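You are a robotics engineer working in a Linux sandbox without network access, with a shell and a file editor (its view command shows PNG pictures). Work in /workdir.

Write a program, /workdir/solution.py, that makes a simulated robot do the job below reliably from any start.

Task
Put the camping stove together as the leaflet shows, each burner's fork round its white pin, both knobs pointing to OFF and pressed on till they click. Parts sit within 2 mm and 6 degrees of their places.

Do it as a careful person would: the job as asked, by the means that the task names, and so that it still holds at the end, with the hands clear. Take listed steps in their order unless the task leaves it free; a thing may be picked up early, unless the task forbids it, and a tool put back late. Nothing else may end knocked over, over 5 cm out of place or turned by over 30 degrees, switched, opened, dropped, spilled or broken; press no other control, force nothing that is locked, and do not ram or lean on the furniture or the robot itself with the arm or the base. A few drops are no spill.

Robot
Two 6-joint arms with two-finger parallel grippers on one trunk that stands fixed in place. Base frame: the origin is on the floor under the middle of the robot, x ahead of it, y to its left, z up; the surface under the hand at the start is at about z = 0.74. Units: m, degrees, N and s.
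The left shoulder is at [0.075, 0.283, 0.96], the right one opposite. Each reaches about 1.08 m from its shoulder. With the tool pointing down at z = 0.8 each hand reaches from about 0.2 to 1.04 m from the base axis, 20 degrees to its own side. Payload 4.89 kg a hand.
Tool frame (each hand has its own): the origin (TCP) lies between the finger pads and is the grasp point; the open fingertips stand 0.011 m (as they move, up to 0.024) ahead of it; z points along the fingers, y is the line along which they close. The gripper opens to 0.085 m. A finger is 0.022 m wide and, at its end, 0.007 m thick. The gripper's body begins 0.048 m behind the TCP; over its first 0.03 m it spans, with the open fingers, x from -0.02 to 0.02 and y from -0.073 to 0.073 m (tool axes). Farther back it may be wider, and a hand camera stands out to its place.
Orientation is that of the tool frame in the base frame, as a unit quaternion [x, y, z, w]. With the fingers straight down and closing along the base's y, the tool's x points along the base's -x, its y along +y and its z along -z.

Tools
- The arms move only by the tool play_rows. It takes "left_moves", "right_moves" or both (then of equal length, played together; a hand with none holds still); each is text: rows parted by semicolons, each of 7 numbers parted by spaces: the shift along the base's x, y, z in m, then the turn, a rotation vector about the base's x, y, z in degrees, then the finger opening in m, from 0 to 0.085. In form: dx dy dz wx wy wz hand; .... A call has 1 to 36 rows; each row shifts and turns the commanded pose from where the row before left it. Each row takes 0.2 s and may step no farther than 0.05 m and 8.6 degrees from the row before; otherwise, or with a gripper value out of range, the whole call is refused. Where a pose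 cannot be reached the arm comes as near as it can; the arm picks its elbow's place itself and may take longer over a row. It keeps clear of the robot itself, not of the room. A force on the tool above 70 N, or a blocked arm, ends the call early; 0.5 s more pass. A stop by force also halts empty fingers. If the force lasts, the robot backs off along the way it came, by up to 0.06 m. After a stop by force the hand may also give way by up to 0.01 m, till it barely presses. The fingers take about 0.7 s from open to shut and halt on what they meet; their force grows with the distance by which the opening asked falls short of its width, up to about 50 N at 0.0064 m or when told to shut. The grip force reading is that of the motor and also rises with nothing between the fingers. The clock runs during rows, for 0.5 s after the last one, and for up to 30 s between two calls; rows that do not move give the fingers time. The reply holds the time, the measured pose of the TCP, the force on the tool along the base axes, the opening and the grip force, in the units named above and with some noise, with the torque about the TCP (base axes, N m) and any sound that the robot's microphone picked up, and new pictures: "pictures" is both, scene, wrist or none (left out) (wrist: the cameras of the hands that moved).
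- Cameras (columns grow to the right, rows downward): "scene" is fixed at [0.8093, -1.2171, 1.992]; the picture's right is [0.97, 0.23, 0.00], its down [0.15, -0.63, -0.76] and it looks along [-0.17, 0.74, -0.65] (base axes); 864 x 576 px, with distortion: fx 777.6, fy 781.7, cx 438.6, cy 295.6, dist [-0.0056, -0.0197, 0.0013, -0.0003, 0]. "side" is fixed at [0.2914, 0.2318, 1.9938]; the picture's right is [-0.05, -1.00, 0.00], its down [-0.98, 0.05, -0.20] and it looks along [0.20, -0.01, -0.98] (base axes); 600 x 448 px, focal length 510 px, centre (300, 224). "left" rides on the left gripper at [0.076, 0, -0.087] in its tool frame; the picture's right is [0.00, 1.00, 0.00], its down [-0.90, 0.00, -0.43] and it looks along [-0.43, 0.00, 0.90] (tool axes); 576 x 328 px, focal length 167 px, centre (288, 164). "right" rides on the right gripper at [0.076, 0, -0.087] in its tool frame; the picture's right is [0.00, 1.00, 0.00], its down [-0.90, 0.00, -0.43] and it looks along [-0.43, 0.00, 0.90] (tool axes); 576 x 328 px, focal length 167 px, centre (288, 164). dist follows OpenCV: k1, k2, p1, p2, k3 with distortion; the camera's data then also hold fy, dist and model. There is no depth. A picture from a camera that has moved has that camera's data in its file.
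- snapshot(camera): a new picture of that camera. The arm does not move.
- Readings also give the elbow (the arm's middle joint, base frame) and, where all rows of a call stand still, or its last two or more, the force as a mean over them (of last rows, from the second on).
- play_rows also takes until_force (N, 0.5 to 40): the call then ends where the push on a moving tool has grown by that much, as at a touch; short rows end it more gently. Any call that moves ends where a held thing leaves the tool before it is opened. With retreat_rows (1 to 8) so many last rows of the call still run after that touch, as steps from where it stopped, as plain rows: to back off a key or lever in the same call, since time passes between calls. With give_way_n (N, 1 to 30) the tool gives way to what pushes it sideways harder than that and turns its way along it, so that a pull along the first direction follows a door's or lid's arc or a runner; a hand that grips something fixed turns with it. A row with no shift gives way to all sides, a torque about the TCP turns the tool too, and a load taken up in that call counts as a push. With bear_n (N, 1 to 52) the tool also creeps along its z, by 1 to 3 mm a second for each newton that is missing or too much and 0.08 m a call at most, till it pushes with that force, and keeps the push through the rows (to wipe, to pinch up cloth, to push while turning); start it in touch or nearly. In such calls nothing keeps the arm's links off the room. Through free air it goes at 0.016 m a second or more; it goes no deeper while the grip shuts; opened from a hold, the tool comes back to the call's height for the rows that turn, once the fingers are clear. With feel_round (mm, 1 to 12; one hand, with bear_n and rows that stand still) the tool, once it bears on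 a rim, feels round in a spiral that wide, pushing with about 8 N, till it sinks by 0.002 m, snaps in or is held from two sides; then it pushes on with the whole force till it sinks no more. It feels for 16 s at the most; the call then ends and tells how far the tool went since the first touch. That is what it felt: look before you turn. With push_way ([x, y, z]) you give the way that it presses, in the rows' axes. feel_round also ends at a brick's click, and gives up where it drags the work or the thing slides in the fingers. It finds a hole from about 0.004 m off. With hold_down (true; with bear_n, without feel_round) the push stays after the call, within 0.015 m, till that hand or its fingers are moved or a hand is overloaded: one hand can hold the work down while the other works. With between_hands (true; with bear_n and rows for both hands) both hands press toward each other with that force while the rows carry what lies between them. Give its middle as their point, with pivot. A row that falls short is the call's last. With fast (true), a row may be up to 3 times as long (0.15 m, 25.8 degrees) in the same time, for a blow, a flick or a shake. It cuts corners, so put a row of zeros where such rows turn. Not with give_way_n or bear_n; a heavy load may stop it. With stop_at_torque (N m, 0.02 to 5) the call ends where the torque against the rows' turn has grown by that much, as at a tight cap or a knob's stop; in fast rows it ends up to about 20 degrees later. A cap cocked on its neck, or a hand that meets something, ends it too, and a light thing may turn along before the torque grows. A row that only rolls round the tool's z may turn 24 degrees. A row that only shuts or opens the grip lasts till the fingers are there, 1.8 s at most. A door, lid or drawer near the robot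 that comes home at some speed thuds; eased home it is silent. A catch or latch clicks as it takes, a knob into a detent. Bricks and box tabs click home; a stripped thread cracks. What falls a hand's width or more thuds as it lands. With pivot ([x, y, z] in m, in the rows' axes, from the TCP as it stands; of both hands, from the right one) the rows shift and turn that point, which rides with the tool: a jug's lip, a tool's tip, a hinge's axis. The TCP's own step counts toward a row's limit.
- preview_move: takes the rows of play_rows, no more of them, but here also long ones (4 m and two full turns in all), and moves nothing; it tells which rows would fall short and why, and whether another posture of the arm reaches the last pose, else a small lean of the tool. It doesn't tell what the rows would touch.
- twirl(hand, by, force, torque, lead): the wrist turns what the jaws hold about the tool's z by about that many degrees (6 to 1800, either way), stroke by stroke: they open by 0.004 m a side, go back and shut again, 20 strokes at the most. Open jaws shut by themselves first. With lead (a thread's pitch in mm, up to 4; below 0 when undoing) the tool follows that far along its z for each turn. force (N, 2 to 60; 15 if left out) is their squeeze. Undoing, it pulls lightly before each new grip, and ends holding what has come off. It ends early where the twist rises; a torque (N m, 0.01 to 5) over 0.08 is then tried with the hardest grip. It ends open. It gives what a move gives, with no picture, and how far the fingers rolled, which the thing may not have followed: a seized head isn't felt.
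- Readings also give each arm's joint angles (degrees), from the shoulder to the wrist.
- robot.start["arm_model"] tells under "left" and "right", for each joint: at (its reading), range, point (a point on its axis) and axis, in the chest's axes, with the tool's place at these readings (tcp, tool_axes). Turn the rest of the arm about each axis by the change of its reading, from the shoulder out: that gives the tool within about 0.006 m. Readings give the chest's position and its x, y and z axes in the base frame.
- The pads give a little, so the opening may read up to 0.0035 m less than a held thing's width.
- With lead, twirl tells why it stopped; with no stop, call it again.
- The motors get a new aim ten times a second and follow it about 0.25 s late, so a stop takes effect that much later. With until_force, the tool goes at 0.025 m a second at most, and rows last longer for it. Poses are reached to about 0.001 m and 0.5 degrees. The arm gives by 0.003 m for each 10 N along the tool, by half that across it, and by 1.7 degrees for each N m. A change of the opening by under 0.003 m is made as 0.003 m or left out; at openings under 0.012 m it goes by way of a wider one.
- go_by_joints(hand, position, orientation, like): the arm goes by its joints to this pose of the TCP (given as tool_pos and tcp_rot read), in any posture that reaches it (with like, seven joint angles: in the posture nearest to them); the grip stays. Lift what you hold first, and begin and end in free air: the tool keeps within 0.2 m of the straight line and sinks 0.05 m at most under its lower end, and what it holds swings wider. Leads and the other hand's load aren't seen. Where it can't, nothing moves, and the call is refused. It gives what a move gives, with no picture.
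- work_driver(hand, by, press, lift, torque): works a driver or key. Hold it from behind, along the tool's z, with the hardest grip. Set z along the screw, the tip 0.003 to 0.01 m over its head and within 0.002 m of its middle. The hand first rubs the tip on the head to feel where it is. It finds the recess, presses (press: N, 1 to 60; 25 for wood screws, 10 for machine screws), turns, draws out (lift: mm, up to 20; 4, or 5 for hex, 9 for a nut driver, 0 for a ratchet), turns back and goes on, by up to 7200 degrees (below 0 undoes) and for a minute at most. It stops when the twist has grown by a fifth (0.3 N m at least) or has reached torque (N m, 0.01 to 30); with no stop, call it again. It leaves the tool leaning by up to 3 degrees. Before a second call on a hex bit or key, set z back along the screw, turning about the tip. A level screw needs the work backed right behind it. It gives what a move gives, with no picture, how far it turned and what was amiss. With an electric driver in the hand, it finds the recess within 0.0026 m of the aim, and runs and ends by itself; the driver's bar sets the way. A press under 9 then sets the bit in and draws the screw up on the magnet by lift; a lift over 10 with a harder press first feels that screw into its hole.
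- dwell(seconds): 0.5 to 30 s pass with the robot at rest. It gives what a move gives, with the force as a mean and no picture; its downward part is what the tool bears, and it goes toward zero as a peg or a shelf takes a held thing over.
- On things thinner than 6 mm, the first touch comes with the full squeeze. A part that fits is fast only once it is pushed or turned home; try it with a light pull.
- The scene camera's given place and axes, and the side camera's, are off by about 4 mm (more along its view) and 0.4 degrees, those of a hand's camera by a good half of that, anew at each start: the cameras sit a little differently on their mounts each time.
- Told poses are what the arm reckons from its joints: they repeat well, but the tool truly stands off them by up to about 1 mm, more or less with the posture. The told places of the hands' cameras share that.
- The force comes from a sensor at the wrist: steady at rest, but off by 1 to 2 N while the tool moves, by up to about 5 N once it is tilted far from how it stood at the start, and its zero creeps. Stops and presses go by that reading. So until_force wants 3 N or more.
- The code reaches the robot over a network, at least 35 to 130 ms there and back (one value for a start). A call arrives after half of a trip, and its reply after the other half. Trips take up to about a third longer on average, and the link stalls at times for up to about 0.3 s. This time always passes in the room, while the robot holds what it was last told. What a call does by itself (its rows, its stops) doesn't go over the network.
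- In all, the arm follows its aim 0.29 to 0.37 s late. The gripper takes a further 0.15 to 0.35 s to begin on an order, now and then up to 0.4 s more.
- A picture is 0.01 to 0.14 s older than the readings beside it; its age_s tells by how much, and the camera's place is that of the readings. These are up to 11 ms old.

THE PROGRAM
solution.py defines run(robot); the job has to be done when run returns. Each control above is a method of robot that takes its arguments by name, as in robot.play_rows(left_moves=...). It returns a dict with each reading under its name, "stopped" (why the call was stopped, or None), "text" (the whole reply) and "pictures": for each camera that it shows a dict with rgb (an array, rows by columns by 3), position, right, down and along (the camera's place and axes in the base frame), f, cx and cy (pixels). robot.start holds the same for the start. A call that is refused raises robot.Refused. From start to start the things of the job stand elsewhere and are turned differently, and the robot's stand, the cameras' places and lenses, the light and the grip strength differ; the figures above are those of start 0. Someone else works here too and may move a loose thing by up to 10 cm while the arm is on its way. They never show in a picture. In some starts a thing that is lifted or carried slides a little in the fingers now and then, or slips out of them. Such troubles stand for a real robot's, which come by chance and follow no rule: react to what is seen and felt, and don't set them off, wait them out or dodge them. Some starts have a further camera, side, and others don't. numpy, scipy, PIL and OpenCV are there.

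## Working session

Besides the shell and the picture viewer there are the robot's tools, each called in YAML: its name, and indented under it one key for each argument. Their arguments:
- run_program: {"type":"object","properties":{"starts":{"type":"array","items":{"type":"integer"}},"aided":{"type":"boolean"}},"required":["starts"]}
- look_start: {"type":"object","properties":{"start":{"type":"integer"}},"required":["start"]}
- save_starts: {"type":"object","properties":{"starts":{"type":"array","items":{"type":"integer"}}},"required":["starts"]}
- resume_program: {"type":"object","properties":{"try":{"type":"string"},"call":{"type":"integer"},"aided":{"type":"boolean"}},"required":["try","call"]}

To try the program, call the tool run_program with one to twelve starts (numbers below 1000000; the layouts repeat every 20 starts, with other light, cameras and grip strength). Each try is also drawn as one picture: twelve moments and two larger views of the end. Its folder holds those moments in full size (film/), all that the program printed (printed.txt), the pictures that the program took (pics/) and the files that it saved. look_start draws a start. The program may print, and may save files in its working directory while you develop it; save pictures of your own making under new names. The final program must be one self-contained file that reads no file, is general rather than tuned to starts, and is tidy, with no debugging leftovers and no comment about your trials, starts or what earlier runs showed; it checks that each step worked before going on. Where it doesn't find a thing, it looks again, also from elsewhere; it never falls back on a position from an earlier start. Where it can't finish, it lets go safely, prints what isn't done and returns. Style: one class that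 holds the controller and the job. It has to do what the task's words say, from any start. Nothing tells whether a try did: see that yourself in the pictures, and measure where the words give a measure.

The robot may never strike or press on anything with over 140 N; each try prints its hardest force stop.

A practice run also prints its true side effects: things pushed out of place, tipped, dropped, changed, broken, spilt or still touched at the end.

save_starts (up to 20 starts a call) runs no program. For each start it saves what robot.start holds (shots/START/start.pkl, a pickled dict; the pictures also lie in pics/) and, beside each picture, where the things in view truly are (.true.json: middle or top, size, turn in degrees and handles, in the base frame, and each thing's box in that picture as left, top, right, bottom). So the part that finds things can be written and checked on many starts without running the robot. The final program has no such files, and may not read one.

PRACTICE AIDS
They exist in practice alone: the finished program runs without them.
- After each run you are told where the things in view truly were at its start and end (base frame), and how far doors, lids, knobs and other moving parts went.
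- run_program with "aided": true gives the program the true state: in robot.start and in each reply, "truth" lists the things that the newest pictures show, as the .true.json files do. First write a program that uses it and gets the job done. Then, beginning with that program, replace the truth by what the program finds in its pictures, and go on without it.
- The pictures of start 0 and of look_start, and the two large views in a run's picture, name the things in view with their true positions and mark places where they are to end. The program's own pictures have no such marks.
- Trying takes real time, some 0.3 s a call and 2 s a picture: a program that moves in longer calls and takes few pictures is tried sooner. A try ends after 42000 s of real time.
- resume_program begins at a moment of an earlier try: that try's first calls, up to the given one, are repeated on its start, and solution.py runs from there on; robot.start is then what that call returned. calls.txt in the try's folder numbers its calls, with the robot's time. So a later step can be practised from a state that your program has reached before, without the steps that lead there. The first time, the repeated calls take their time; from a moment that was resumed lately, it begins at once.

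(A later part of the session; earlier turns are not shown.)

View /workdir/runs/019_start76/film.png

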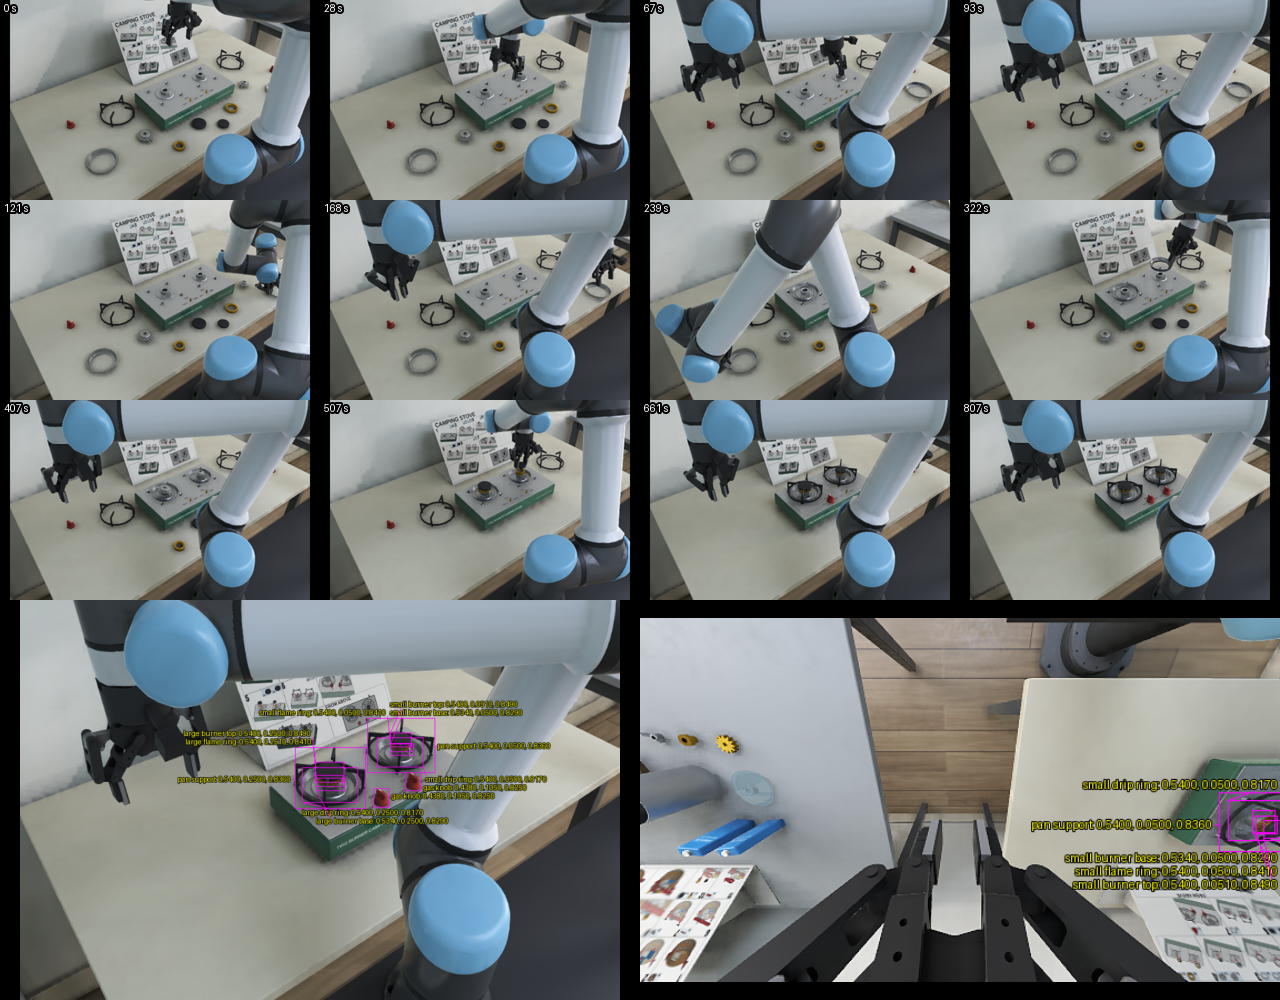

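```bash
cd /workdir; sed -n 1,75p runs/019_start73/trace.txt | cut -c1-170 | grep -v scan; echo; grep -A32 "== large burner base" runs/019_start69/trace.txt | cut -c1-170 | grep -v scan
```

```text
  stove #0 v0 (536.9 98.9 813.3 y-0.0 t0.3) m0.53 s1.00
  stove #0 v0 (536.7 98.6 813.3 y-180.0 t0.1) m0.30 s1.00
  stove #0 v0 (494.2 95.6 809.4 y179.9 t0.0) m0.16 s1.00
  stove #0 v0 (588.8 100.7 816.5 y0.2 t1.0) m0.11 s1.00
  stove #2 v1 (536.0 99.8 813.2 y-0.0 t0.3) m0.66 s0.85
  stove #2 v1 (536.3 100.0 812.7 y0.2 t0.4) m0.57 s0.86
  stove #2 v1 (491.3 94.9 817.5 y180.0 t0.4) m0.13 s0.90
  stove #2 v1 (493.1 105.0 817.7 y-179.3 t0.8) m0.10 s0.93
  stove #3 v2 (538.1 99.6 814.3 y-0.0 t0.2) m0.69 s0.66
  stove #4 v3 (539.9 99.7 809.2 y0.1 t0.2) m0.63 s0.84
  stove #5 v4 (540.2 99.8 810.0 y0.1 t0.1) m0.59 s0.99
  stove #6 v5 (539.4 100.3 809.3 y-0.0 t0.7) m0.62 s0.78
 calibrated left [-0.2  2.6  4.3  0.2  0.2 -0. ] [0. 0. 0.] (539.6 100.1 809.9 y0.1 t0.0)
  stove #11 v9 (538.3 98.3 809.3 y-0.3 t0.4) m0.52 s0.85
  stove #11 v9 (538.3 98.3 809.3 y-0.3 t0.4) m0.52 s0.85
  stove #11 v9 (494.7 96.5 809.4 y-179.8 t0.5) m0.12 s0.93
  stove #11 v9 (492.7 101.5 810.5 y177.5 t0.3) m0.08 s0.92
  stove #12 v10 (538.0 98.6 809.5 y-0.1 t0.5) m0.53 s0.66
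  stove #13 v11 (540.0 98.8 809.8 y-0.2 t0.1) m0.49 s0.72
  stove #14 v12 (540.2 100.2 810.3 y0.1 t0.3) m0.50 s0.99
  stove #15 v13 (540.1 100.1 809.8 y-0.0 t0.6) m0.53 s0.82
 calibrated right [-0.3  1.5 -0.3 -0.1  0.5 -0. ] [-0.4 -0.  -0.4] (539.6 100.1 809.9 y0.1 t0.0)
== large drip ring #18 v16 t=91
  plan #20 v16 left cost 6.0 take (363.2 -177.2 768.6 y0.0 t21.0) put (539.4 262.7 838.9 y0.1 t21.0) w4 rest 0
  close #22 v18 (362.4 -239.9 739.8 y0.0 t0.0) score 0.68 
  grip #26 v18 True gap 4.0
  held #28 v19 [ 0.3  0.3 -0.1  0.1  0.1  0. ]  (539.7 201.0 873.4 y-0.0 t0.2) 
  follow #28 v19 (539.7 100.0 809.8 y0.0 t0.0)
  held #29 v20 [ 0.4  0.2 -0.1  0.1 -0.   0.1]  (539.1 200.0 858.0 y-0.1 t0.3) 
  follow #29 v20 (539.8 100.0 810.0 y0.0 t0.0)
  down #34 v20 False 2.5 [0.2, 0.3, 0.8]
  held #35 v21 [0.8 0.4 0.  0.1 0.1 0.2]  (539.1 200.2 857.9 y-0.1 t0.3) 
  follow #35 v21 (540.2 99.6 810.1 y0.0 t0.0)
  down #38 v21 False 2.1 [0.4, -0.1, 0.4]
  held #39 v22 [0.8 0.4 0.  0.1 0.1 0.2]  (540.1 199.8 858.2 y-0.2 t0.3) 
  follow #39 v22 (539.9 99.7 810.0 y0.0 t0.0)
  down #44 v22 False 2.0 [0.6, -0.3, 0.5]
  held #45 v23 [ 1.   0.4 -0.1  0.1  0.1  0.2]  (539.1 199.2 858.2 y-0.3 t0.3) 
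  follow #45 v23 (540.1 99.9 810.3 y0.1 t0.0)
  down #48 v23 True 1.6 [0.4, -0.3, 1.4]
  place #48 v23 True gap 3.6 (538.9 262.1 840.7 y0.7 t20.7)
  follow #50 v24 (539.6 99.9 810.0 y0.1 t0.0)
  sits? #50 v24 large drip ring 1 [-0.3 -0.1 -0.9 -0.7  1.   0. ] score 0.65 
== small drip ring #50 v24 t=162
  plan #51 v24 left cost 6.1 take (424.3 545.0 768.7 y-15.0 t21.0) put (539.7 56.5 839.0 y0.1 t21.0) w4 rest 0
  close #53 v26 (409.0 491.5 739.8 y0.0 t0.0) score 0.58 
  grip #58 v26 True gap 3.6
  held #60 v27 [ 0.2  1.7  0.4 -0.2  0.3 -0.1]  (538.8 1.5 870.1 y0.1 t0.6) 
  follow #60 v27 (539.8 100.1 810.1 y0.0 t0.0)
  held #61 v28 [ 0.3  2.1  0.3 -0.1  0.2 -0. ]  (540.1 1.1 858.5 y0.1 t0.1) 
  follow #61 v28 (539.9 99.9 810.2 y0.0 t0.0)
  down #64 v28 False 4.1 [0.0, 0.5, 0.3]
  held #65 v29 [0.7 0.4 0.1 0.1 0.2 0.1]  (539.8 -1.7 858.9 y-0.0 t0.3) 
  follow #65 v29 (539.6 100.0 810.1 y0.0 t0.0)
  down #68 v29 False 2.9 [0.1, -0.3, 0.2]
  held #69 v30 [ 0.7  1.   0.2 -0.   0.2  0.1]  (539.6 0.7 857.2 y-0.0 t0.1) 
  follow #69 v30 (539.8 100.2 810.3 y0.0 t0.0)
  down #74 v30 True 1.9 [0.4, -0.1, 0.5]
  place #74 v30 True gap 3.2 (541.0 56.8 842.4 y-0.1 t21.3)
  follow #76 v31 (540.0 100.2 810.2 y0.0 t0.0)
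  sits? #76 v31 small drip ring 1 [ 1.1 -0.4 -0.8 -0.8  1.2  0. ] score 0.68 
== large burner base #76 v31 t=215
  plan #77 v31 left cost 10.5 take (452.5 359.9 768.5 y-139.0 t20.0) put (534.8 195.9 846.8 y40.0 t20.0) w56 rest 0
  close #79 v33 (447.0 355.9 739.7 y1.1 t0.0) score 0.73 
  grip #82 v33 True gap 55.6
  held #84 v34 [-0.4  0.1 -0.1  0.  -0.1 -0. ]  (540.9 201.0 855.5 y180.0 t0.2) 

== large burner base #52 v26 t=168
  plan #53 v26 left cost 2.7 take (317.6 353.3 768.5 y-49.5 t20.0) put (545.6 202.8 847.2 y20.1 t20.0) w56 rest 0
  close #55 v28 (313.2 358.4 739.9 y110.9 t0.0) score 0.57 
  grip #58 v28 True gap 56.0
  held #60 v29 [-0.8 -0.5 -0.5  0.9 -0.1 -2.6] SLID (540.5 200.5 864.3 y-177.3 t0.6) 
  follow #60 v29 (539.7 100.2 809.3 y0.0 t0.0)
  held #61 v30 [ 0.7  0.1 -1.4  0.1 -0.2 -0.4] SLID (539.4 200.0 844.6 y-179.7 t0.8) 
  follow #61 v30 (539.5 100.3 809.3 y0.1 t0.0)
  down #64 v30 False 2.3 [1.7, -0.8, -0.2]
  held #65 v31 [ 0.1 -0.1 -0.   0.  -0.1 -0.2]  (539.1 199.8 842.7 y180.0 t0.1) 
  follow #65 v31 (539.7 100.0 809.0 y0.1 t0.0)
  down #68 v31 False 2.4 [1.2, -0.5, 0.5]
  held #69 v32 [ 0.1 -0.1 -0.1  0.  -0.1 -0.2]  (539.9 199.9 843.0 y180.0 t0.1) 
  follow #69 v32 (539.6 100.1 809.2 y0.1 t0.0)
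  down #73 v32 False 11.7 [0.2, -0.1, -0.5]
  held #74 v33 [ 0.  -0.1 -0.1  0.  -0.1 -0.2]  (540.3 199.7 842.9 y-179.5 t0.1) 
  follow #74 v33 (539.6 100.1 809.3 y0.1 t0.0)
  down #78 v33 True 1.9 [1.0, 0.0, 0.0]
  place #78 v33 True gap 55.7 (544.4 201.4 846.2 y16.8 t20.5)
  follow #80 v34 (539.3 100.0 809.1 y0.0 t0.0)
  sits? #80 v34 large burner base 1 [-0.1  0.4  1.4  1.7 -1.7  0.5] score 0.76 
== small burner base #80 v34 t=219
  plan #82 v34 right cost 1.2 take (344.0 -150.3 769.1 y-69.1 t0.0) put (539.3 -0.0 846.1 y20.0 t0.0) w44 rest 0
  close #84 v36 (356.6 -144.4 740.0 y15.3 t0.0) score 0.06 
  grip #84 v36 False gap 56.3
== small burner base #84 v36 t=234
  plan #85 v36 right cost 2.5 take (344.6 -150.8 769.0 y-68.9 t0.0) put (539.3 -0.0 846.1 y20.0 t0.0) w44 rest 0
  plan #87 v37 right cost 2.9 take (308.1 -240.7 768.9 y-51.6 t0.0) put (539.3 -0.0 846.1 y40.0 t0.0) w44 rest 0
  close #89 v39 (308.1 -240.6 740.1 y88.0 t0.0) score 0.63 
```

```bash
cd /workdir; for d in runs/018_* runs/019_*; do echo "$(basename $d) $(grep -E '^  down .* True' $d/trace.txt | awk '{printf "%5s", $5}') | z $(grep ' calibrated right' $d/trace.txt | sed 's/.*(//' | awk '{print $3}')"; done
```

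```text
018_start54  -0.3  1.0  0.6 -0.0 -1.2 -1.3 -0.9 -1.3  0.7  0.6  0.8  0.8 | z 809.2
018_start55  -0.0 -0.3 -0.2 -0.7 -1.0 -1.1 -0.2 -0.6  0.1  0.6  1.1  1.0 | z 808.5
018_start56  -0.5 -0.3 -0.2 -0.3 -0.8 -0.3 -0.7 -0.5  0.0  0.2  0.6  1.2 | z 809.0
018_start57  -0.6  0.3 -0.8 -1.1 -0.3 -1.3 -1.0 -0.7  0.4  1.0  0.9  0.7 | z 808.5
018_start58   0.9  0.2 -0.4 -0.3 -1.1 -0.9 -1.5 -1.0 -0.3  0.6  1.5  0.8 | z 808.4
018_start59  -0.1  1.4  0.3 -0.4 -1.1 -0.9 -0.7 -0.3  0.3  0.7  0.5  0.8 | z 809.0
018_start60  -1.3 -0.5 -1.2 -0.1 -1.2 -0.0 -0.9 -0.0  0.0 -1.0  0.8  1.0 | z 809.2
018_start61   1.4 -0.6 -0.9 -0.7 -1.3 -0.7 -1.1 -0.7  0.3  0.6  0.7  1.2 | z 808.0
018_start62   0.3 -1.3  0.0 -0.1 -0.7 -1.1 -0.7 -1.2  0.5 -0.8  1.1  0.3 | z 809.1
018_start63  -0.8 -0.1 -0.4 -0.3 -0.8 -0.4 -0.8 -0.8 -0.0  0.6  1.3  1.2 | z 808.9
018_start64  -0.8 -0.4 -0.4 -0.6 -1.2 -0.4 -0.8 -0.3  0.0  0.8  4.7  4.0  4.1  3.9  3.9  3.8 -0.7  0.8  0.8 | z 809.2
018_start65  -0.0 -0.4 -0.2  0.1 -0.7 -0.9 -0.5 -0.7  0.7  0.4  1.7  0.7 | z 808.9
019_start66  -1.0 -0.9 -0.3 -0.2 -1.6 -1.2 -1.0 -0.8  0.1  0.3  1.0  1.0 | z 809.1
019_start67  -0.4 -0.1  1.2  0.3 -0.7 -0.1  0.1 -0.6  0.6  0.2  0.8  0.9 | z 809.4
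019_start68  -1.1 -0.4 -0.6 -0.6 -1.1 -0.6 -0.7 -0.7  0.0  0.8  1.2  2.9 | z 809.9
019_start69  -0.2 -0.6  1.9 -0.9 -0.2 -1.4 -0.5 -1.3  1.3  0.8  1.3  1.9 | z 810.0
019_start70   0.6 -0.1 -0.4 -0.1 -1.4  0.0 -0.7 -1.9  0.1  0.6  0.3  0.9  1.8 | z 809.7
019_start71  -1.2  0.1 -0.6 -0.4 -0.7  0.1 -0.2  0.1  0.2  0.5  4.1  1.5 | z 810.9
019_start72   0.3 -0.6 -0.8 -0.7 -1.1 -0.9 -1.2 -0.9 -0.3  0.4  1.0  1.2 | z 809.4
019_start73   1.6  1.9 -0.6  0.0 -0.6 -0.2 -0.7 -2.0  0.3  0.6  1.1  1.0 | z 809.9
019_start74   0.1  0.1 -0.0 -0.5 -0.7 -0.7 -0.2 -0.4  0.5  0.9  0.5  1.1 | z 810.0
019_start75   0.1  0.9 -0.5 -0.3 -1.2 -1.7 -0.6 -1.0 -0.1  0.4  0.6  1.3 | z 809.1
019_start76  -0.2 -0.5  0.0 -0.4 -0.8 -0.7 -0.7 -0.6 -0.2  0.5  1.0  4.4  3.2 | z 809.6
019_start77  -0.4 -0.8 -0.7 -0.4 -0.8 -1.2 -0.8 -0.8  0.3  0.4  1.0  1.2 | z 810.6
```

```bash
cd /workdir; sed -n 1,330p src/a_shapes.py
```

```text
"""Assembles the camping stove: drip rings, burner bases, flame rings, tops, pan supports, knobs.

Everything is measured with the two hand cameras, by fitting edge models of the stove and
of its parts to the pictures. Poses are 4 x 4 matrices in metres; shapes are drawn in mm.
"""
import collections
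import functools
import itertools
from types import SimpleNamespace

import cv2
import numpy as np
from scipy.optimize import least_squares
from scipy.spatial.transform import Rotation

MM = 0.001
DEG = np.pi / 180
HANDS = ("left", "right")
TABLE_Z = 0.74
PLATE_HEIGHT = 70 * MM


# ---------------------------------------------------------------- poses

def shift(x=0.0, y=0.0, z=0.0):
    pose = np.eye(4)
    pose[:3, 3] = x, y, z
    return pose


def turn(axis, degrees):
    pose = np.eye(4)
    pose[:3, :3] = Rotation.from_euler(axis, degrees, degrees=True).as_matrix()
    return pose


def nudge(step):
    """The pose, or the stack of poses, for a shift and a rotation vector."""
    step = np.asarray(step, float)
    pose = np.zeros(step.shape[:-1] + (4, 4))
    pose[..., :3, :3] = Rotation.from_rotvec(step[..., 3:]).as_matrix()
    pose[..., :3, 3] = step[..., :3]
    pose[..., 3, 3] = 1
    return pose


def step_of(pose):
    return np.r_[pose[:3, 3], Rotation.from_matrix(pose[:3, :3]).as_rotvec()]


def spread(x, y, z, about_x, about_y, about_z):
    """Standard deviations of a pose, given in mm and degrees."""
    return np.array([x * MM, y * MM, z * MM, about_x * DEG, about_y * DEG, about_z * DEG])


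def inverse(pose):
    return np.linalg.inv(pose)


def carry(pose, points):
    return np.asarray(points) @ np.swapaxes(pose[..., :3, :3], -1, -2) + (
        pose[:3, 3] if pose.ndim == 2 else pose[..., None, :3, 3])


def yaw_of(pose):
    return np.arctan2(pose[..., 1, 0] - pose[..., 0, 1], pose[..., 0, 0] + pose[..., 1, 1]) / DEG


def tilt_of(pose):
    return np.arccos(np.clip(pose[..., 2, 2], -1, 1)) / DEG


def wrap(degrees, period=360):
    return (degrees + period / 2) % period - period / 2


def apart(a, b):
    return np.linalg.norm(a[:2, 3] - b[:2, 3])


def upright(pose):
    return shift(*pose[:3, 3]) @ turn("z", yaw_of(pose))


def raised(pose, z):
    return shift(0, 0, z - pose[2, 3]) @ pose


def turn_between(shape, old, new):
    """The least turn about the vertical that makes a part lie as it does in the new pose."""
    return wrap(yaw_of(new) - yaw_of(old), shape.period) if shape.period else 0.0


def agree(shape, one, other, distance, degrees):
    return apart(one, other) < distance and abs(turn_between(shape, one, other)) < degrees


def planar(shape, old, new):
    """The shift and turn about the vertical that bring a part from one pose to another."""
    return shift(*new[:3, 3]) @ turn("z", turn_between(shape, old, new)) @ shift(*-old[:3, 3])


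# ---------------------------------------------------------------- shapes
# An edge sample is a row: point (3), tangent (3), style.

EDGE, STROKE = 0, 1
STEM_INSET = 9.6


def circle(radius, z, x=0.0, y=0.0, style=EDGE, stretch=1.0):
    count = int(np.clip(2.4 * radius, 14, 90))
    angle = (np.arange(count) + 0.5) * 2 * np.pi / count
    cos, sin, one = np.cos(angle), np.sin(angle), np.ones(count)
    return np.c_[x + stretch * radius * cos, y + radius * sin, z * one,
                 -stretch * sin, cos, 0 * one, style * one]


def line(start, end, style=EDGE, spacing=2.0):
    start, way = np.array(start, float), np.subtract(end, start)
    count = max(2, int(np.linalg.norm(way) / spacing))
    share = (np.arange(count)[:, None] + 0.5) / count
    return np.c_[start + share * way, np.tile(way / np.linalg.norm(way), (count, 1)),
                 np.full(count, style)]


def turned(edges, degrees):
    matrix = turn("z", degrees)[:3, :3].T
    return np.c_[edges[:, :3] @ matrix, edges[:, 3:6] @ matrix, edges[:, 6]]


def make_shape(edges, profile=None, boxes=(), keys=(), colour="steel", **facts):
    """A solid of revolution plus boxes, with its round edges and the edges that show its turn."""
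    section = np.zeros((240, 320), np.uint8)
    if profile is not None:
        cv2.fillPoly(section, [np.round(np.array(profile) * 4).astype(np.int32)], 1)
    rows = np.vstack(list(edges) + list(keys))
    corners = [corner for box in boxes for corner in itertools.product(*box)]
    rims = [circle(r, z)[::3, :3] for r, z in profile or ()]
    return SimpleNamespace(
        points=rows[:, :3] * MM, tangents=rows[:, 3:6], stroke=rows[:, 6] == STROKE,
        hull=np.vstack([rows[:, :3], *corners, *rims]) * MM,
        key=np.arange(len(rows)) >= sum(map(len, edges)), section=section.astype(bool),
        boxes=np.array(boxes, float).reshape(-1, 3, 2) * MM, colour=colour, **facts)


def make_part(kind, radius, height, colour, skin, period, *drawing, waist, most_tilt=180):
    """A loose part.

    skin: points that show its colour; period: the turn that repeats it, 0 for any;
    waist: radius and height of the rim round its middle; most_tilt: how far it is looked for.
    """
    return make_shape(*drawing, kind=kind, radius=radius * MM, height=height * MM, colour=colour,
                      skin=skin[:, :3] * MM, period=period, waist=waist, most_tilt=most_tilt)


def drip_ring(r):
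    return make_part(
        "drip ring", r, 15, "steel", circle(r - 12.5, 1), 0,
        [circle(r - 17.2, 0.6), circle(r - 6.6, 1.6), circle(r - 0.5, 15)],
        [(r - 16.6, 0), (r - 7.2, 0), (r - 0.6, 14.5), (r - 1.2, 14.5), (r - 7.6, 0.6),
         (r - 16.6, 0.6)], waist=(r - 4, 7.5), most_tilt=60)


def burner_base(r):
    fork = [line((r + 0.5, y, z), (r + 12, y, z), spacing=1.2)
            for y in (-7.5, -3.5, 3.5, 7.5) for z in (12, 17)]
    fork += [line((r + 12, y - 2, z), (r + 12, y + 2, z), spacing=1.2)
             for y in (-5.5, 5.5) for z in (12, 17)]
    disc = [circle(r, z) for z in (12, 17)]
    return make_part(
        "burner base", r, 23, "steel", np.vstack([circle(r - 3, 17), circle(r - 12, 23)]), 360,
        [rim[(rim[:, 0] < 0) | (abs(rim[:, 1]) > 8)] for rim in disc]
        + [circle(r - 9, 22.2), circle(6.7, 23), circle(9.3, 0.3)],
        [(0, 0), (9.5, 0), (9.5, 12), (r, 12), (r, 17), (r - 8.9, 17), (r - 8.9, 21.5),
         (r - 10.4, 23), (7, 23), (7, 15), (0, 15)],
        [[(r - 2, r + 12), (y - 2, y + 2), (12, 17)] for y in (-5.5, 5.5)], fork, waist=(r, 14.5))


def flame_ring(r):
    return make_part(
        "flame ring", r, 13, "brass", circle(r - 3, 13), 0,
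        [circle(r, 13), circle(r, 0), circle(r - 6.9, 12.2), circle(r - 6.9, 0.8)],
        [(r - 6, 0), (r, 0), (r, 13), (r - 6, 13), (r - 6.9, 12), (r - 6.9, 1)],
        waist=(r, 6.5), most_tilt=90)


def burner_top(r):
    return make_part(
        "burner top", r, 14, "black", np.vstack([circle(r - 4, 14), circle(r / 3, 14)]), 0,
        [circle(r - 0.4, 12.8), circle(r - 0.2, 6), circle(r - STEM_INSET, 0)],
        [(0, 0), (r - 10, 0), (r - 10, 6.3), (r - 0.4, 6.3), (r - 0.4, 12.3), (r - 2.5, 13.6),
         (0, 13.6)], waist=(r, 9.5))


def pan_support():
    arm = [line((34, y, z), (72.5 if z > 50 else 66, y, z), spacing=3)
           for y in (-2.5, 2.5) for z in (43, 53)]
    arm += [line((x, y, 17), (x, y, 42), spacing=4) for x in (67, 73) for y in (-2.5, 2.5)]
    arm += [line((34, -2.5, z), (34, 2.5, z)) for z in (43, 53)]
    boxes = []
    for reach, z in (((34, 73), (43, 53)), ((67, 73), (0, 43))):
        for side in (reach, (-reach[1], -reach[0])):
            boxes += [[side, (-2.5, 2.5), z], [(-2.5, 2.5), side, z]]
    return make_part(
        "pan support", 73, 53, "black", circle(70, 15), 90,
        [circle(r, z) for r in (67.4, 72.3) for z in (10, 15)],
        [(67.5, 10), (72.25, 10), (72.25, 15), (67.5, 15)], boxes,
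        [turned(np.vstack(arm), angle) for angle in (0, 90, 180, 270)],
        waist=(72.25, 12.5), most_tilt=60)


def gas_knob():
    bar = [line((-10, y, 24), (10, y, 24), spacing=1.2) for y in (-4.8, 4.8)]
    bar += [line((x, -2.5, 24.8), (x, 2.5, 24.8), spacing=1.2) for x in (-12.65, 12.65)]
    bar += [line((3, y, 27.3), (10, y, 27.3), spacing=0.8) for y in (-1.25, 1.25)]
    return make_part(
        "gas knob", 16, 27, "red", circle(10.5, 14.3), 360,
        [circle(15.9, 0), circle(12.85, 14.3)],
        [(0, 0), (15.7, 0), (13.8, 4), (12.7, 14.2), (0, 14.2)],
        [[(-12.4, 12.4), (-4.5, 4.5), (14, 25)]], bar, waist=(14.5, 8))


def burner_mount(r):
    """Plinth, tube and white pin of one burner; its edges are part of the stove's."""
    return make_shape(
        [circle(17, 20), circle(10.15, 18.5), circle(r, 1.7)],
        [(0, 0), (r, 0), (r, 2), (r - 2, 4), (17, 4), (17, 20), (11.65, 20), (10.15, 18.5),
         (10.15, 4), (0, 4)],
        [[(2 - r, 7 - r), (-2.5, 2.5), (0, 33.5)]])


def lettering():
    """Strokes of OFF, MAX and MIN round a spindle."""
    words = [
        ((24.2, -0.35), [[(-1.3, -3), (-1.3, 3.55), (3.2, 3.55)], [(-0.6, 0.05), (3.1, 0.05)],
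                         [(5.2, -3), (5.2, 3.55), (9.6, 3.55)], [(5.9, 0.05), (9.6, 0.05)]]),
        ((-0.65, 29.6), [[(-8.9, -2.7), (-8.9, 1.5)], [(-3.9, -2.7), (-3.9, 1.5)],
                         [(-2, -2.7), (0.3, 3.1), (2.5, -2.7)],
                         [(4.2, 3.1), (8.6, -2.7)], [(8.5, 3.1), (4.2, -2.7)]]),
        ((-0.75, -30.45), [[(-8.95, -3.3), (-8.95, 1.5)], [(-2.85, -3.3), (-2.85, 1.5)],
                           [(-8.3, 3.5), (-5.9, -2.9), (-3.5, 3.5)], [(0.05, -3.3), (0.05, 3.7)],
                           [(2.85, -3.3), (2.85, 1.5)], [(7.8, -1.5), (7.8, 3.7)],
                           [(3.2, 3.4), (7.5, -3)]])]
    strokes = [circle(3.0, 0, 24.55, 6.75, STROKE, 1.1)]
    for (x, y), paths in words:
        for path in paths:
            ends = [(x + up, y - right, 0) for right, up in path]
            strokes += [line(a, b, STROKE, 1.5) for a, b in zip(ends, ends[1:])]
    return np.vstack(strokes)


# The stove's frame lies on its plate, midway between the burners: x to the back, y to the left.
BURNER_Y = {"large": 100, "small": -100}
SPINDLE_X, SPINDLE_Y = -102, 45
STOVE_BODY = np.array(list(itertools.product((-130, 92), (-200, 200), (-70, 0)))) * MM
MOUNTS = {"large": burner_mount(40), "small": burner_mount(34)}


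def stove_shape():
    corners = [(-125, -194.7, 0), (-125, 194.7, 0), (83, 194.7, 0), (83, -194.7, 0)]
    edges = [line(a, b, spacing=8) for a, b in zip(corners, corners[1:] + corners[:1])]
    for size, y in BURNER_Y.items():
        mount = MOUNTS[size]
        edges.append(np.c_[mount.points / MM + (0, y, 0), mount.tangents, mount.stroke])
        for dx, dy in itertools.product((-49.5, 49.5), repeat=2):
            edges += [circle(7.1, 7, dx, y + dy), circle(3.85, 5.5, dx, y + dy)]
        edges.append(lettering() + (SPINDLE_X, np.sign(y) * SPINDLE_Y, 0, 0, 0, 0, 0))
    return make_shape(edges, period=360)


STOVE = stove_shape()
SUPPORT, KNOB = pan_support(), gas_knob()
KNOB_SOLIDS = [np.vstack([circle(*lower), circle(*upper)])[:, :3] * MM
               for lower, upper in (((15.9, 0), (14, 4)), ((14, 4), (12.9, 14.3)))]
KNOB_SOLIDS.append(np.array(list(itertools.product((-12.4, 12.4), (-4.5, 4.5), (14, 26.5)))) * MM)
# The leaflet's steps: name, shape, and the seat in the stove's frame.
STEPS = [
    (f"{size} {shape.kind}", shape, shift(0, BURNER_Y[size] * MM, z * MM) @ turn("z", yaw))
    for shapes, z, yaw in (((drip_ring(58), drip_ring(52)), 0, 0),
                           ((burner_base(28), burner_base(22)), 8, 180),
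                           ((flame_ring(27), flame_ring(21)), 25, 0),
                           ((burner_top(29), burner_top(23)), 32, 0),
                           ((SUPPORT, SUPPORT), 0, 45))
    for size, shape in zip(BURNER_Y, shapes)
] + [(f"{side} gas knob", KNOB, shift(SPINDLE_X * MM, sign * SPINDLE_Y * MM, 1 * MM))
     for side, sign in (("left", 1), ("right", -1))]
SHAPES = [shape for _, shape, _ in STEPS[:8]] + [SUPPORT, KNOB]


def inside(shape, points):
    ring = np.minimum(np.hypot(points[..., 0], points[..., 1]) * 4 / MM + 0.5, 319).astype(int)
    level = np.clip(points[..., 2] * 4 / MM + 0.5, -1, 239)
    solid = shape.section[level.astype(int), ring] & (level >= 0)
    for box in shape.boxes:
        solid |= ((points > box[:, 0]) & (points < box[:, 1])).all(-1)
    return solid


# ---------------------------------------------------------------- the hand

POINT_DOWN = turn("y", 180)
WRIST_LENGTH = 0.242


def tip_length(opening):
    """How far the fingertips stand ahead of the TCP."""
    return np.sqrt(0.05715 ** 2 - (opening / 2 - 0.005) ** 2) - 0.0326


def hand_solids(opening):
    """Convex pieces of fingers, body and camera: eight corners each, in the tool frame."""
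    half, tip = opening / 2 / MM, tip_length(opening) / MM
    knuckle = 62 + 0.15 * half
    slabs = [((-20, 20, -42, 42, -70), (-18, 18, -25, 25, -50)),
             ((-56, 38, -38, 38, -190), (-56, 38, -38, 38, -78)),
             ((38, 98, -22, 22, -120), (66, 94, -22, 22, -80))]
    pieces = [[(x, y, z) for x0, x1, y0, y1, z in slab for x in (x0, x1) for y in (y0, y1)]
              for slab in slabs]
    finger = [((11, half, half + 7.5, tip), (11, half, half + 11, tip - 7)),
              ((11, half, half + 11, tip - 7), (12, half, half + 12, tip - 36)),
              ((14, half, half + 14, tip - 36), (19, half, half + 31, tip - 48)),
              ((19, half, half + 31, tip - 48), (19, 5, knuckle, -57 - 0.3 * half))]
    for side in (-1, 1):
        pieces += [[(x, side * y, z) for width, y0, y1, z in slab
                    for x in (-width, width) for y in (y0, y1)] for slab in finger]
    return np.array(pieces, float) * MM
```

```bash
cd /workdir; sed -n 256,385p src/b_vision.py; cat src/c_plan.py
```

```text
def pointing(view, knob):
    """The knob's pose, turned half round if its white pointer shows at the other end."""
    ends = carry(knob, [[(side * x * MM, 0, 27 * MM) for x in (4, 6, 8)] for side in (1, -1)])
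    pointer, tail = sample(view.image, project(view, ends))[..., 1].mean(1)
    return knob if pointer > tail else knob @ turn("z", 180)


def measure(views, shape, pose, doubt, covers=()):
    """The sighting of a part near the given pose, whatever its turn about its own axis."""
    starts = [pose]
    if shape.period:
        turns = np.arange(0, shape.period, 1.2 * MM / shape.radius / DEG) * DEG
        pose = fit(views, shape, pose, doubt * (1, 1, 1, 1, 1, 0.02), chosen=~shape.key,
                   covers=covers, reaches=(2, 1.5)).pose
        starts = [pose, *search(views[0], shape, pose, {5: turns}, chosen=shape.key, keep=3)]
    if shape is KNOB:
        starts = [pointing(views[0], pose) for pose in starts]
    best = max((fit(views, shape, pose, doubt, covers=covers) for pose in starts),
               key=lambda seen: seen.match)
    return sighting(views, shape, best, covers)


def measure_upright(view, shape, pose, table):
    """The sighting of a part that stands on the light table near the given pose."""
    steps = np.arange(-12, 13, 1.5) * MM
    pose = raised(upright(pose), table)
    pose = search(view, shape, pose, {0: steps, 1: steps},
                  chosen=~shape.key & edges_in_sight(view, shape, pose))[0]
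    seen = measure([view], shape, pose, STANDING)
    around = carry(seen.pose, circle(shape.radius / MM + 8, 0)[:, :3] * MM)
    dark = sample(view.tints["black"], project(view, around[in_sight(view, around, [])]))
    seen.score *= min(1.5 * (1 - dark.sum() / max(len(dark), 1)), 1)
    return seen


def hints(view, shapes, foot_z, centre, span, count=6):
    """Shapes and upright poses within span of a centre where such a part may be."""
    plane = from_above(view, foot_z + 14 * MM, centre, span)
    layers = {colour: sample(tint, plane.pixels) for colour, tint in view.tints.items()}
    return [(shape, pose) for shape in shapes for pose in sweep(
        plane, shape, foot_z, count=count,
        bonus=0.5 * correlate(layers[shape.colour], shape.skin, 1, plane.cell))]


def attitudes(shape):
    """Ways in which a fallen part may lie, evenly spread, as poses about its middle."""
    count = int(4 * np.pi / min(8 * MM / shape.radius, 0.3) ** 2)
    tilts = np.arccos(np.linspace(1, -1, count)) / DEG
    return [turn("z", 137.5 * index) @ turn("y", tilt) @ shift(0, 0, -shape.height / 2)
            for index, tilt in enumerate(tilts) if tilt <= shape.most_tilt]


def knob_sightings(views, places):
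    """Knobs in any attitude among the places, scored by how well they cover the red there."""
    redness = np.mean([sample(view.tints["red"], project(view, places)) for view in views], 0)
    centre = np.average(places, 0, redness ** 6 + 1e-9)
    grid = np.dstack(np.meshgrid(*[np.arange(-40, 40)] * 2))
    frames = [(project(view, centre),
               0.8 * MM * view.focal / np.linalg.norm(view.camera[:3, 3] - centre))
              for view in views]
    reds, clear = np.swapaxes([
        [sample(layer, middle + cell * grid) for layer in (view.tints["red"], view.clear)]
        for view, (middle, cell) in zip(views, frames)], 0, 1)

    def sighted(pose):
        drawn = np.zeros(reds.shape, np.float32)
        for (view, (middle, cell), image), solid in itertools.product(
                zip(views, frames, drawn), KNOB_SOLIDS):
            cells = (project(view, carry(pose, solid)) - middle) / cell + 40
            cv2.fillConvexPoly(image, cv2.convexHull(np.round(16 * cells).astype(np.int32)), 1,
                               shift=4)
        overlap = np.minimum(drawn, reds)[clear > 0].sum() / max(
            np.maximum(drawn, reds)[clear > 0].sum(), 500)
        return SimpleNamespace(shape=KNOB, pose=pose, score=overlap ** 4)

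    found = [sighted(shift(*centre) @ pose @ turn("z", 50 * index))
             for index, pose in enumerate(attitudes(KNOB) * 2)]
    found = sorted(found, key=lambda seen: -seen.score)[:12]
    random = np.random.default_rng(0)
    for size in np.geomspace(1, 0.08, 160):
        steps = nudge(size * random.normal(size=(12, 6)) * spread(2, 2, 2, 8, 8, 30))
        found = [max(seen, sighted(seen.pose @ shift(0, 0, 0.01) @ step @ shift(0, 0, -0.01)),
                     key=lambda seen: seen.score) for seen, step in zip(found, steps)]
    return found


def rummage(views, shape, spot, covers=()):
    """Sightings of a part that lies in any attitude near a spot on its ground."""
    steps = np.arange(-21, 22, 3) * MM
    offsets = np.array(list(itertools.product(steps, steps, steps)))
    centre = shift(*spot) @ shift(0, 0, shape.height / 2 + 18 * MM)
    if shape is KNOB:
        return knob_sightings(views, spot + (0, 0, 0.02) + offsets)
    fields = [cv2.GaussianBlur(view.field * (view.clear[..., None] > 1.5), (0, 0), 0.8)
              for view in views]
    guesses = []
    for pose in centre @ attitudes(shape):
        score = np.zeros(len(offsets))
        for view, field in zip(views, fields):
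            index = evenly(~shape.key & edges_in_sight(view, shape, pose), 40)
            if len(index):
                normals = outline(view, pose, shape.points[index], shape.tangents[index])[1]
                edges, skin = (project(view, carry(pose, points) + offsets[:, None])
                               for points in (shape.points[index], shape.skin[::4]))
                score += (agreement(field, edges, normals).mean(1)
                          + 0.3 * sample(view.tints[shape.colour], skin).mean(1))
        score[carry(pose, shape.hull)[:, 2].min() + offsets[:, 2] < spot[2] - 4 * MM] = 0
        guesses.append((score.max(), shift(*offsets[score.argmax()]) @ pose))
    poses = [pose for _, pose in sorted(guesses, key=lambda guess: -guess[0])[:10]]
    return [measure(views, shape, pose, FALLEN, covers) for pose in (shift(*spot), *poses)]


def convincing(seen):
    """Whether a sighting scores well enough; any dark patch looks a little like a burner top."""
    return seen.score > (0.5 if seen.shape.kind == "burner top" else 0.35)


def distinct(sightings):
    """The sightings, best first, without those that overlap a better one."""
    best = []
    for seen in sorted(sightings, key=lambda seen: -seen.score):
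        if all(apart(seen.pose, other.pose) > 0.8 * (seen.shape.radius + other.shape.radius)
               for other in best):
            best.append(seen)
    return best


def in_hand(view, shape, held):
    """A held part's pose in the tool frame, and whether it has moved between the pads.


# ---------------------------------------------------------------- grasps and room

def grasps(shape):
    """Ways to hold a part from above.

    tool is the tool's pose in the part's frame, rest the part's pose when it is let go.
    """
    radius = shape.radius / MM
    # Each hold: the fingertips' frame, the width between the pads, the opening to come with.
    if shape.kind == "drip ring":
        holds = [(shift(0, side * (radius - 0.8) * MM, 15 * MM) @ turn("x", -21 * side)
                  @ shift(0, 0, -depth * MM), 3.5, 14, cost)
                 for side in (-1, 1) for depth, cost in ((9.5, 0), (6.5, 8))]
    elif shape.kind == "burner base":
        holds = [(shift(0, 0, 7 * MM) @ turn("z", 180 + angle), 2 * radius, 2 * radius + 12,
                  abs(angle) / 150) for angle in (0, -20, 20, -40, 40, -140, 140, -160, 160, 180)]
    elif shape.kind == "pan support":
        holds = [(shift(47 * MM, 0, 38 * MM) @ turn("z", angle), 4.7, 18, angle / 90)
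                 for angle in (0, 180)]
    elif shape.kind == "gas knob":
        holds = [(shift(0, 0, 16.5 * MM) @ turn("z", angle), 8.8, 22, 0) for angle in (0, 180)]
    else:
        holds = [(shift(0, 0, 3 * MM), 2 * radius, 2 * radius + 12, 0)]
    return [SimpleNamespace(
        tool=tips @ shift(0, 0, 9 * MM * abs(np.sin(lean * DEG))) @ turn("y", lean) @ POINT_DOWN
        @ shift(0, 0, -tip_length(width * MM)),
        rest=np.eye(4), width=width * MM, opening=opening * MM, cost=cost + abs(lean) / 12)
        for tips, width, opening, cost in holds for lean in (0, -10, 10, -20, 20)]


def waist_grasps(shape):
    """Ways to hold a small part across its waist from any side, so as to stand it up.

    Where the hand cannot lean far enough, the part is let go at a tilt from which it tips upright.
    As a last resort, a part that lies upside down is only moved to where there is more room.
    """
    if shape.radius > 0.035:
        return []
    radius, z = shape.waist
    holds = [(turn("z", angle), 2 * radius) for angle in range(0, shape.period or 1, 15)
             if shape is KNOB or abs(wrap(angle, 180)) <= 45]
    if shape.kind == "burner base":
        holds += [(shift(6 * MM) @ turn("z", angle), 2 * radius + 12) for angle in (90, -90)]
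    found = []
    for (frame, width), lean, (aside, depth) in itertools.product(
            holds, (*range(-120, 121, 15), 180),
            ((0, 7), (0, 3), (-5, 4), (5, 4), (-9, 3), (9, 3))):
        frame = shift(0, 0, z * MM) @ frame
        tool = frame @ turn("y", lean) @ POINT_DOWN @ shift(
            aside * MM, 0, depth * MM - tip_length(width * MM))
        tilt = 180 if lean == 180 else 0.76 * max(abs(lean) - 30, 0)
        rest = frame @ turn("y", -np.sign(lean) * tilt) @ inverse(frame)
        lowest = carry(rest, np.vstack([shape.hull, carry(tool, hand_points(width * MM))
                                        - (0, 0, 2 * MM)]))[:, 2].min()
        found.append(SimpleNamespace(
            tool=tool, rest=shift(0, 0, -lowest) @ rest, width=width * MM,
            opening=min(width + 16, 85) * MM,
            cost=2 + (tilt / 30) ** 2 + (aside / 5) ** 2 + (7 - depth) / 4))
    return found


def way_out(tool):
    """The steepest direction in which open fingers can leave what lies between them."""
    way = np.array([0, 0, 1]) - tool[2, 1] * tool[:3, 1]
    return way / np.linalg.norm(way)


def alike(shape, pose):
    """The poses in which a part lies just as it does in this one."""
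    return np.array([pose @ turn("z", angle) for angle in range(0, 360, shape.period or 15)])


@functools.cache
def hand_points(opening):
    """Points on the edges of the hand's pieces, in the tool frame."""
    share = np.linspace(0, 1, 4)[:, None]
    edges = [(a, a ^ bit) for a in range(8) for bit in (1, 2, 4) if a < a ^ bit]
    points = [piece[a] + share * (piece[b] - piece[a])
              for piece in hand_solids(opening) for a, b in edges]
    return np.unique(np.round(np.vstack(points), 4), axis=0)


def arm_points(base, tools, points):
    """The points as each tool pose carries them, and with them the underside of the wrist."""
    heading = posture(base, tools)[1] * DEG
    across = np.stack([-np.sin(heading), np.cos(heading), 0 * heading], -1)
    link = np.cross(tools[..., :3, 2], across)
    outer = tools[..., :3, 3] - WRIST_LENGTH * tools[..., :3, 2]
    middle = outer - 0.1 * link / np.linalg.norm(link, axis=-1, keepdims=True)
    inner = middle + 0.127 * np.sign(base[1]) * across
    underside = np.vstack([circle(42, -42)[::6, :3], (0, 0, -60)]) * MM
    return np.concatenate([carry(tools, points)] + [
        joint[..., None, :] + underside for joint in (outer, middle, inner)], -2)


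MARGINS = np.array([2, 6, 10, 16]) * MM
MAP_CORNER, MAP_CELL, MAP_SIZE = np.array([0.0, -0.9]), 2 * MM, (700, 900)


def relief(stove, bodies):
    """Maps of the highest thing near each spot, one for each of the margins."""
    heights = np.zeros(MAP_SIZE, np.float32)
    body = np.round((carry(stove, STOVE_BODY)[:, :2] - MAP_CORNER) / MAP_CELL).astype(np.int32)
    cv2.fillConvexPoly(heights, cv2.convexHull(body[:, ::-1]), float(stove[2, 3]))
    for shape, pose in [(STOVE, stove), *bodies]:
        points = carry(pose, shape.hull)
        np.maximum.at(heights, map_cells(points), points[:, 2])
    return [cv2.dilate(heights, cv2.getStructuringElement(
        cv2.MORPH_ELLIPSE, (2 * round(margin / MAP_CELL) + 1,) * 2)) for margin in MARGINS]


def map_cells(points):
    cells = np.round((points[..., :2] - MAP_CORNER) / MAP_CELL).astype(int)
    return tuple(np.moveaxis(np.clip(cells, 0, np.subtract(MAP_SIZE, 1)), -1, 0))


def trespass(stove, points):
    """How far each set of points reaches into the space where the leaflet may lean."""
    x, y, z = np.moveaxis(carry(inverse(stove), points), -1, 0)
    depth = np.minimum(x - 0.105 - 0.7 * (z + PLATE_HEIGHT), np.minimum(0.36 - abs(y), 0.22 - z))
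    return np.maximum(depth.max(-1), 0)


def crowding(maps, stove, points):
    """Cost of each set of points for coming near to things, to the table or to the leaflet."""
    cells = map_cells(points)
    cost = sum(weight * (points[..., 2] < heights[cells] + margin / 3).any(-1)
               for weight, heights, margin in zip((30, 4, 1.5, 0.5), maps, MARGINS))
    cost += 30 * (points[..., 2].min(-1) < stove[2, 3] - PLATE_HEIGHT - 0.5 * MM)
    return cost + trespass(stove, points) / 0.01


def posture(base, tools):
    """How far the wrist is from the arm's base axis, and where the arm's plane heads."""
    wrist = tools[..., :2, 3] - WRIST_LENGTH * tools[..., :2, 2] - base[:2]
    distance = np.linalg.norm(wrist, axis=-1)
    offset = np.sign(base[1]) * np.arcsin(0.134 / np.maximum(distance, 0.14))
    return distance, (np.arctan2(wrist[..., 1], wrist[..., 0]) + offset) / DEG


def wrist_roll(base, tools):
    """The tool's turn about the vertical, counted on within the range of the last joint."""
    heading = posture(base, tools)[1]
    return heading + wrap(yaw_of(tools @ POINT_DOWN) - heading)


def strain(base, tools):
    """Cost of tool poses for being near to the arm's limits or having the camera face back."""
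    distance, heading = posture(base, tools)
    yaw = wrist_roll(base, tools)
    other_shoulder = posture(base * (1, -0.82, 1) + (0.11, 0, 0), tools)[0]
    return (np.maximum(0.34 - distance, 0) ** 2 / 0.03 ** 2
            + np.maximum(0.3 - other_shoulder, 0) ** 2 / 0.03 ** 2
            + np.maximum(distance - 0.83, 0) ** 2 / 0.03 ** 2 + (distance - 0.55) ** 2 / 0.5 ** 2
            + np.maximum(abs(yaw - heading) - 150, 0) ** 2 / 10 ** 2 + (yaw / 110) ** 2
            + np.maximum(tilt_of(tools @ POINT_DOWN) - 30, 0) ** 3 / 18 ** 3)


def glide(base, start, goal, stride, swing):
    """Tool poses from start to goal, one a row, that keep the wrist off the arm's base."""
    yaws = wrist_roll(base, np.array([start, goal]))
    leans = [turn("z", -yaw)[:3, :3] @ pose[:3, :3] for yaw, pose in zip(yaws, (start, goal))]
    tip = Rotation.from_matrix(leans[1] @ leans[0].T).as_rotvec()
    way = goal[:3, 3] - start[:3, 3]
    degrees = abs(yaws[1] - yaws[0]) + np.linalg.norm(tip) / DEG
    count = int(max(np.linalg.norm(way) / stride, degrees / swing)) + 1
    nearest = np.minimum(posture(base, np.array([start, goal]))[0], 0.34)
    poses = []
    for share in np.arange(1, count + 1) / count:
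        pose = turn("z", yaws[0] + share * (yaws[1] - yaws[0])) @ nudge([0, 0, 0, *share * tip])
        pose[:3, :3] = pose[:3, :3] @ leans[0]
        pose[:3, 3] = start[:3, 3] + share * way
        outward = pose[:2, 3] - WRIST_LENGTH * pose[:2, 2] - base[:2]
        lack = nearest[0] + share * (nearest[1] - nearest[0]) - np.linalg.norm(outward)
        pose[:2, 3] += max(lack, 0) * outward / np.linalg.norm(outward)
        poses.append(pose)
    return poses


def path(base, waypoints, stride=0.04, swing=8, pause=1):
    """Tool poses, one a row, through the waypoints, with a pause at each."""
    poses = [waypoints[0]]
    for goal in waypoints[1:]:
        poses += glide(base, poses[-1], goal, stride, swing) + [goal] * pause
    return poses


def rows_of(poses, opening):
    """The rows that lead through the poses, from the first one on."""
    rows = []
    for before, after in zip(poses, poses[1:]):
        swing = Rotation.from_matrix(after[:3, :3] @ before[:3, :3].T).as_rotvec(degrees=True)
        rows.append(" ".join(f"{value:.6f}" for value in (
            *(after[:3, 3] - before[:3, 3]), *swing, opening)))
    return rows


def within_reach(base, tool):
    """The tool pose, shifted along the arm if the wrist would be too near or too far."""
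    wrist = tool[:2, 3] - WRIST_LENGTH * tool[:2, 2] - base[:2]
    distance = np.linalg.norm(wrist)
    return shift(*wrist * (np.clip(distance, 0.35, 0.85) / distance - 1)) @ tool


def free_table(stove, point):
    """Whether a part could lie there: neither under the stove nor where the leaflet stands."""
    x, y, _ = carry(inverse(stove), point)
    return -0.4 < x < 0.34 and abs(y) < 0.7 and (x < -0.135 or abs(y) > 0.205)


def over_plate(stove, points):
    x, y, _ = np.moveaxis(carry(inverse(stove), points), -1, 0)
    return (abs(x + 0.021) < 0.104) & (abs(y) < 0.195)


def ground(stove, points):
    """The height of what is under each point: the stove's plate or the table."""
    return stove[2, 3] - PLATE_HEIGHT * ~over_plate(stove, points)


def credence(seen, stove, bodies, heights):
    """How well a sighting agrees with lying on something and in nothing, from 0 to 1."""
    hull = carry(seen.pose, seen.shape.hull)
    floor = ground(stove, hull)
    gap = max((floor - hull[:, 2]).max(),
              (hull[:, 2] - np.maximum(heights[map_cells(hull)], floor)).min())
    radius, z = seen.shape.waist
    core = carry(seen.pose, circle(radius - 2.5, z)[:, :3] * MM)
    clash = np.any([inside(shape, carry(inverse(pose), core)) for shape, pose in bodies], 0).mean()
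    return (np.exp(-(max(gap - 2 * MM, 0) / (5 * MM)) ** 2) * (1 - clash) ** 2
            * (1 - tilt_of(seen.pose) / 1500))
```

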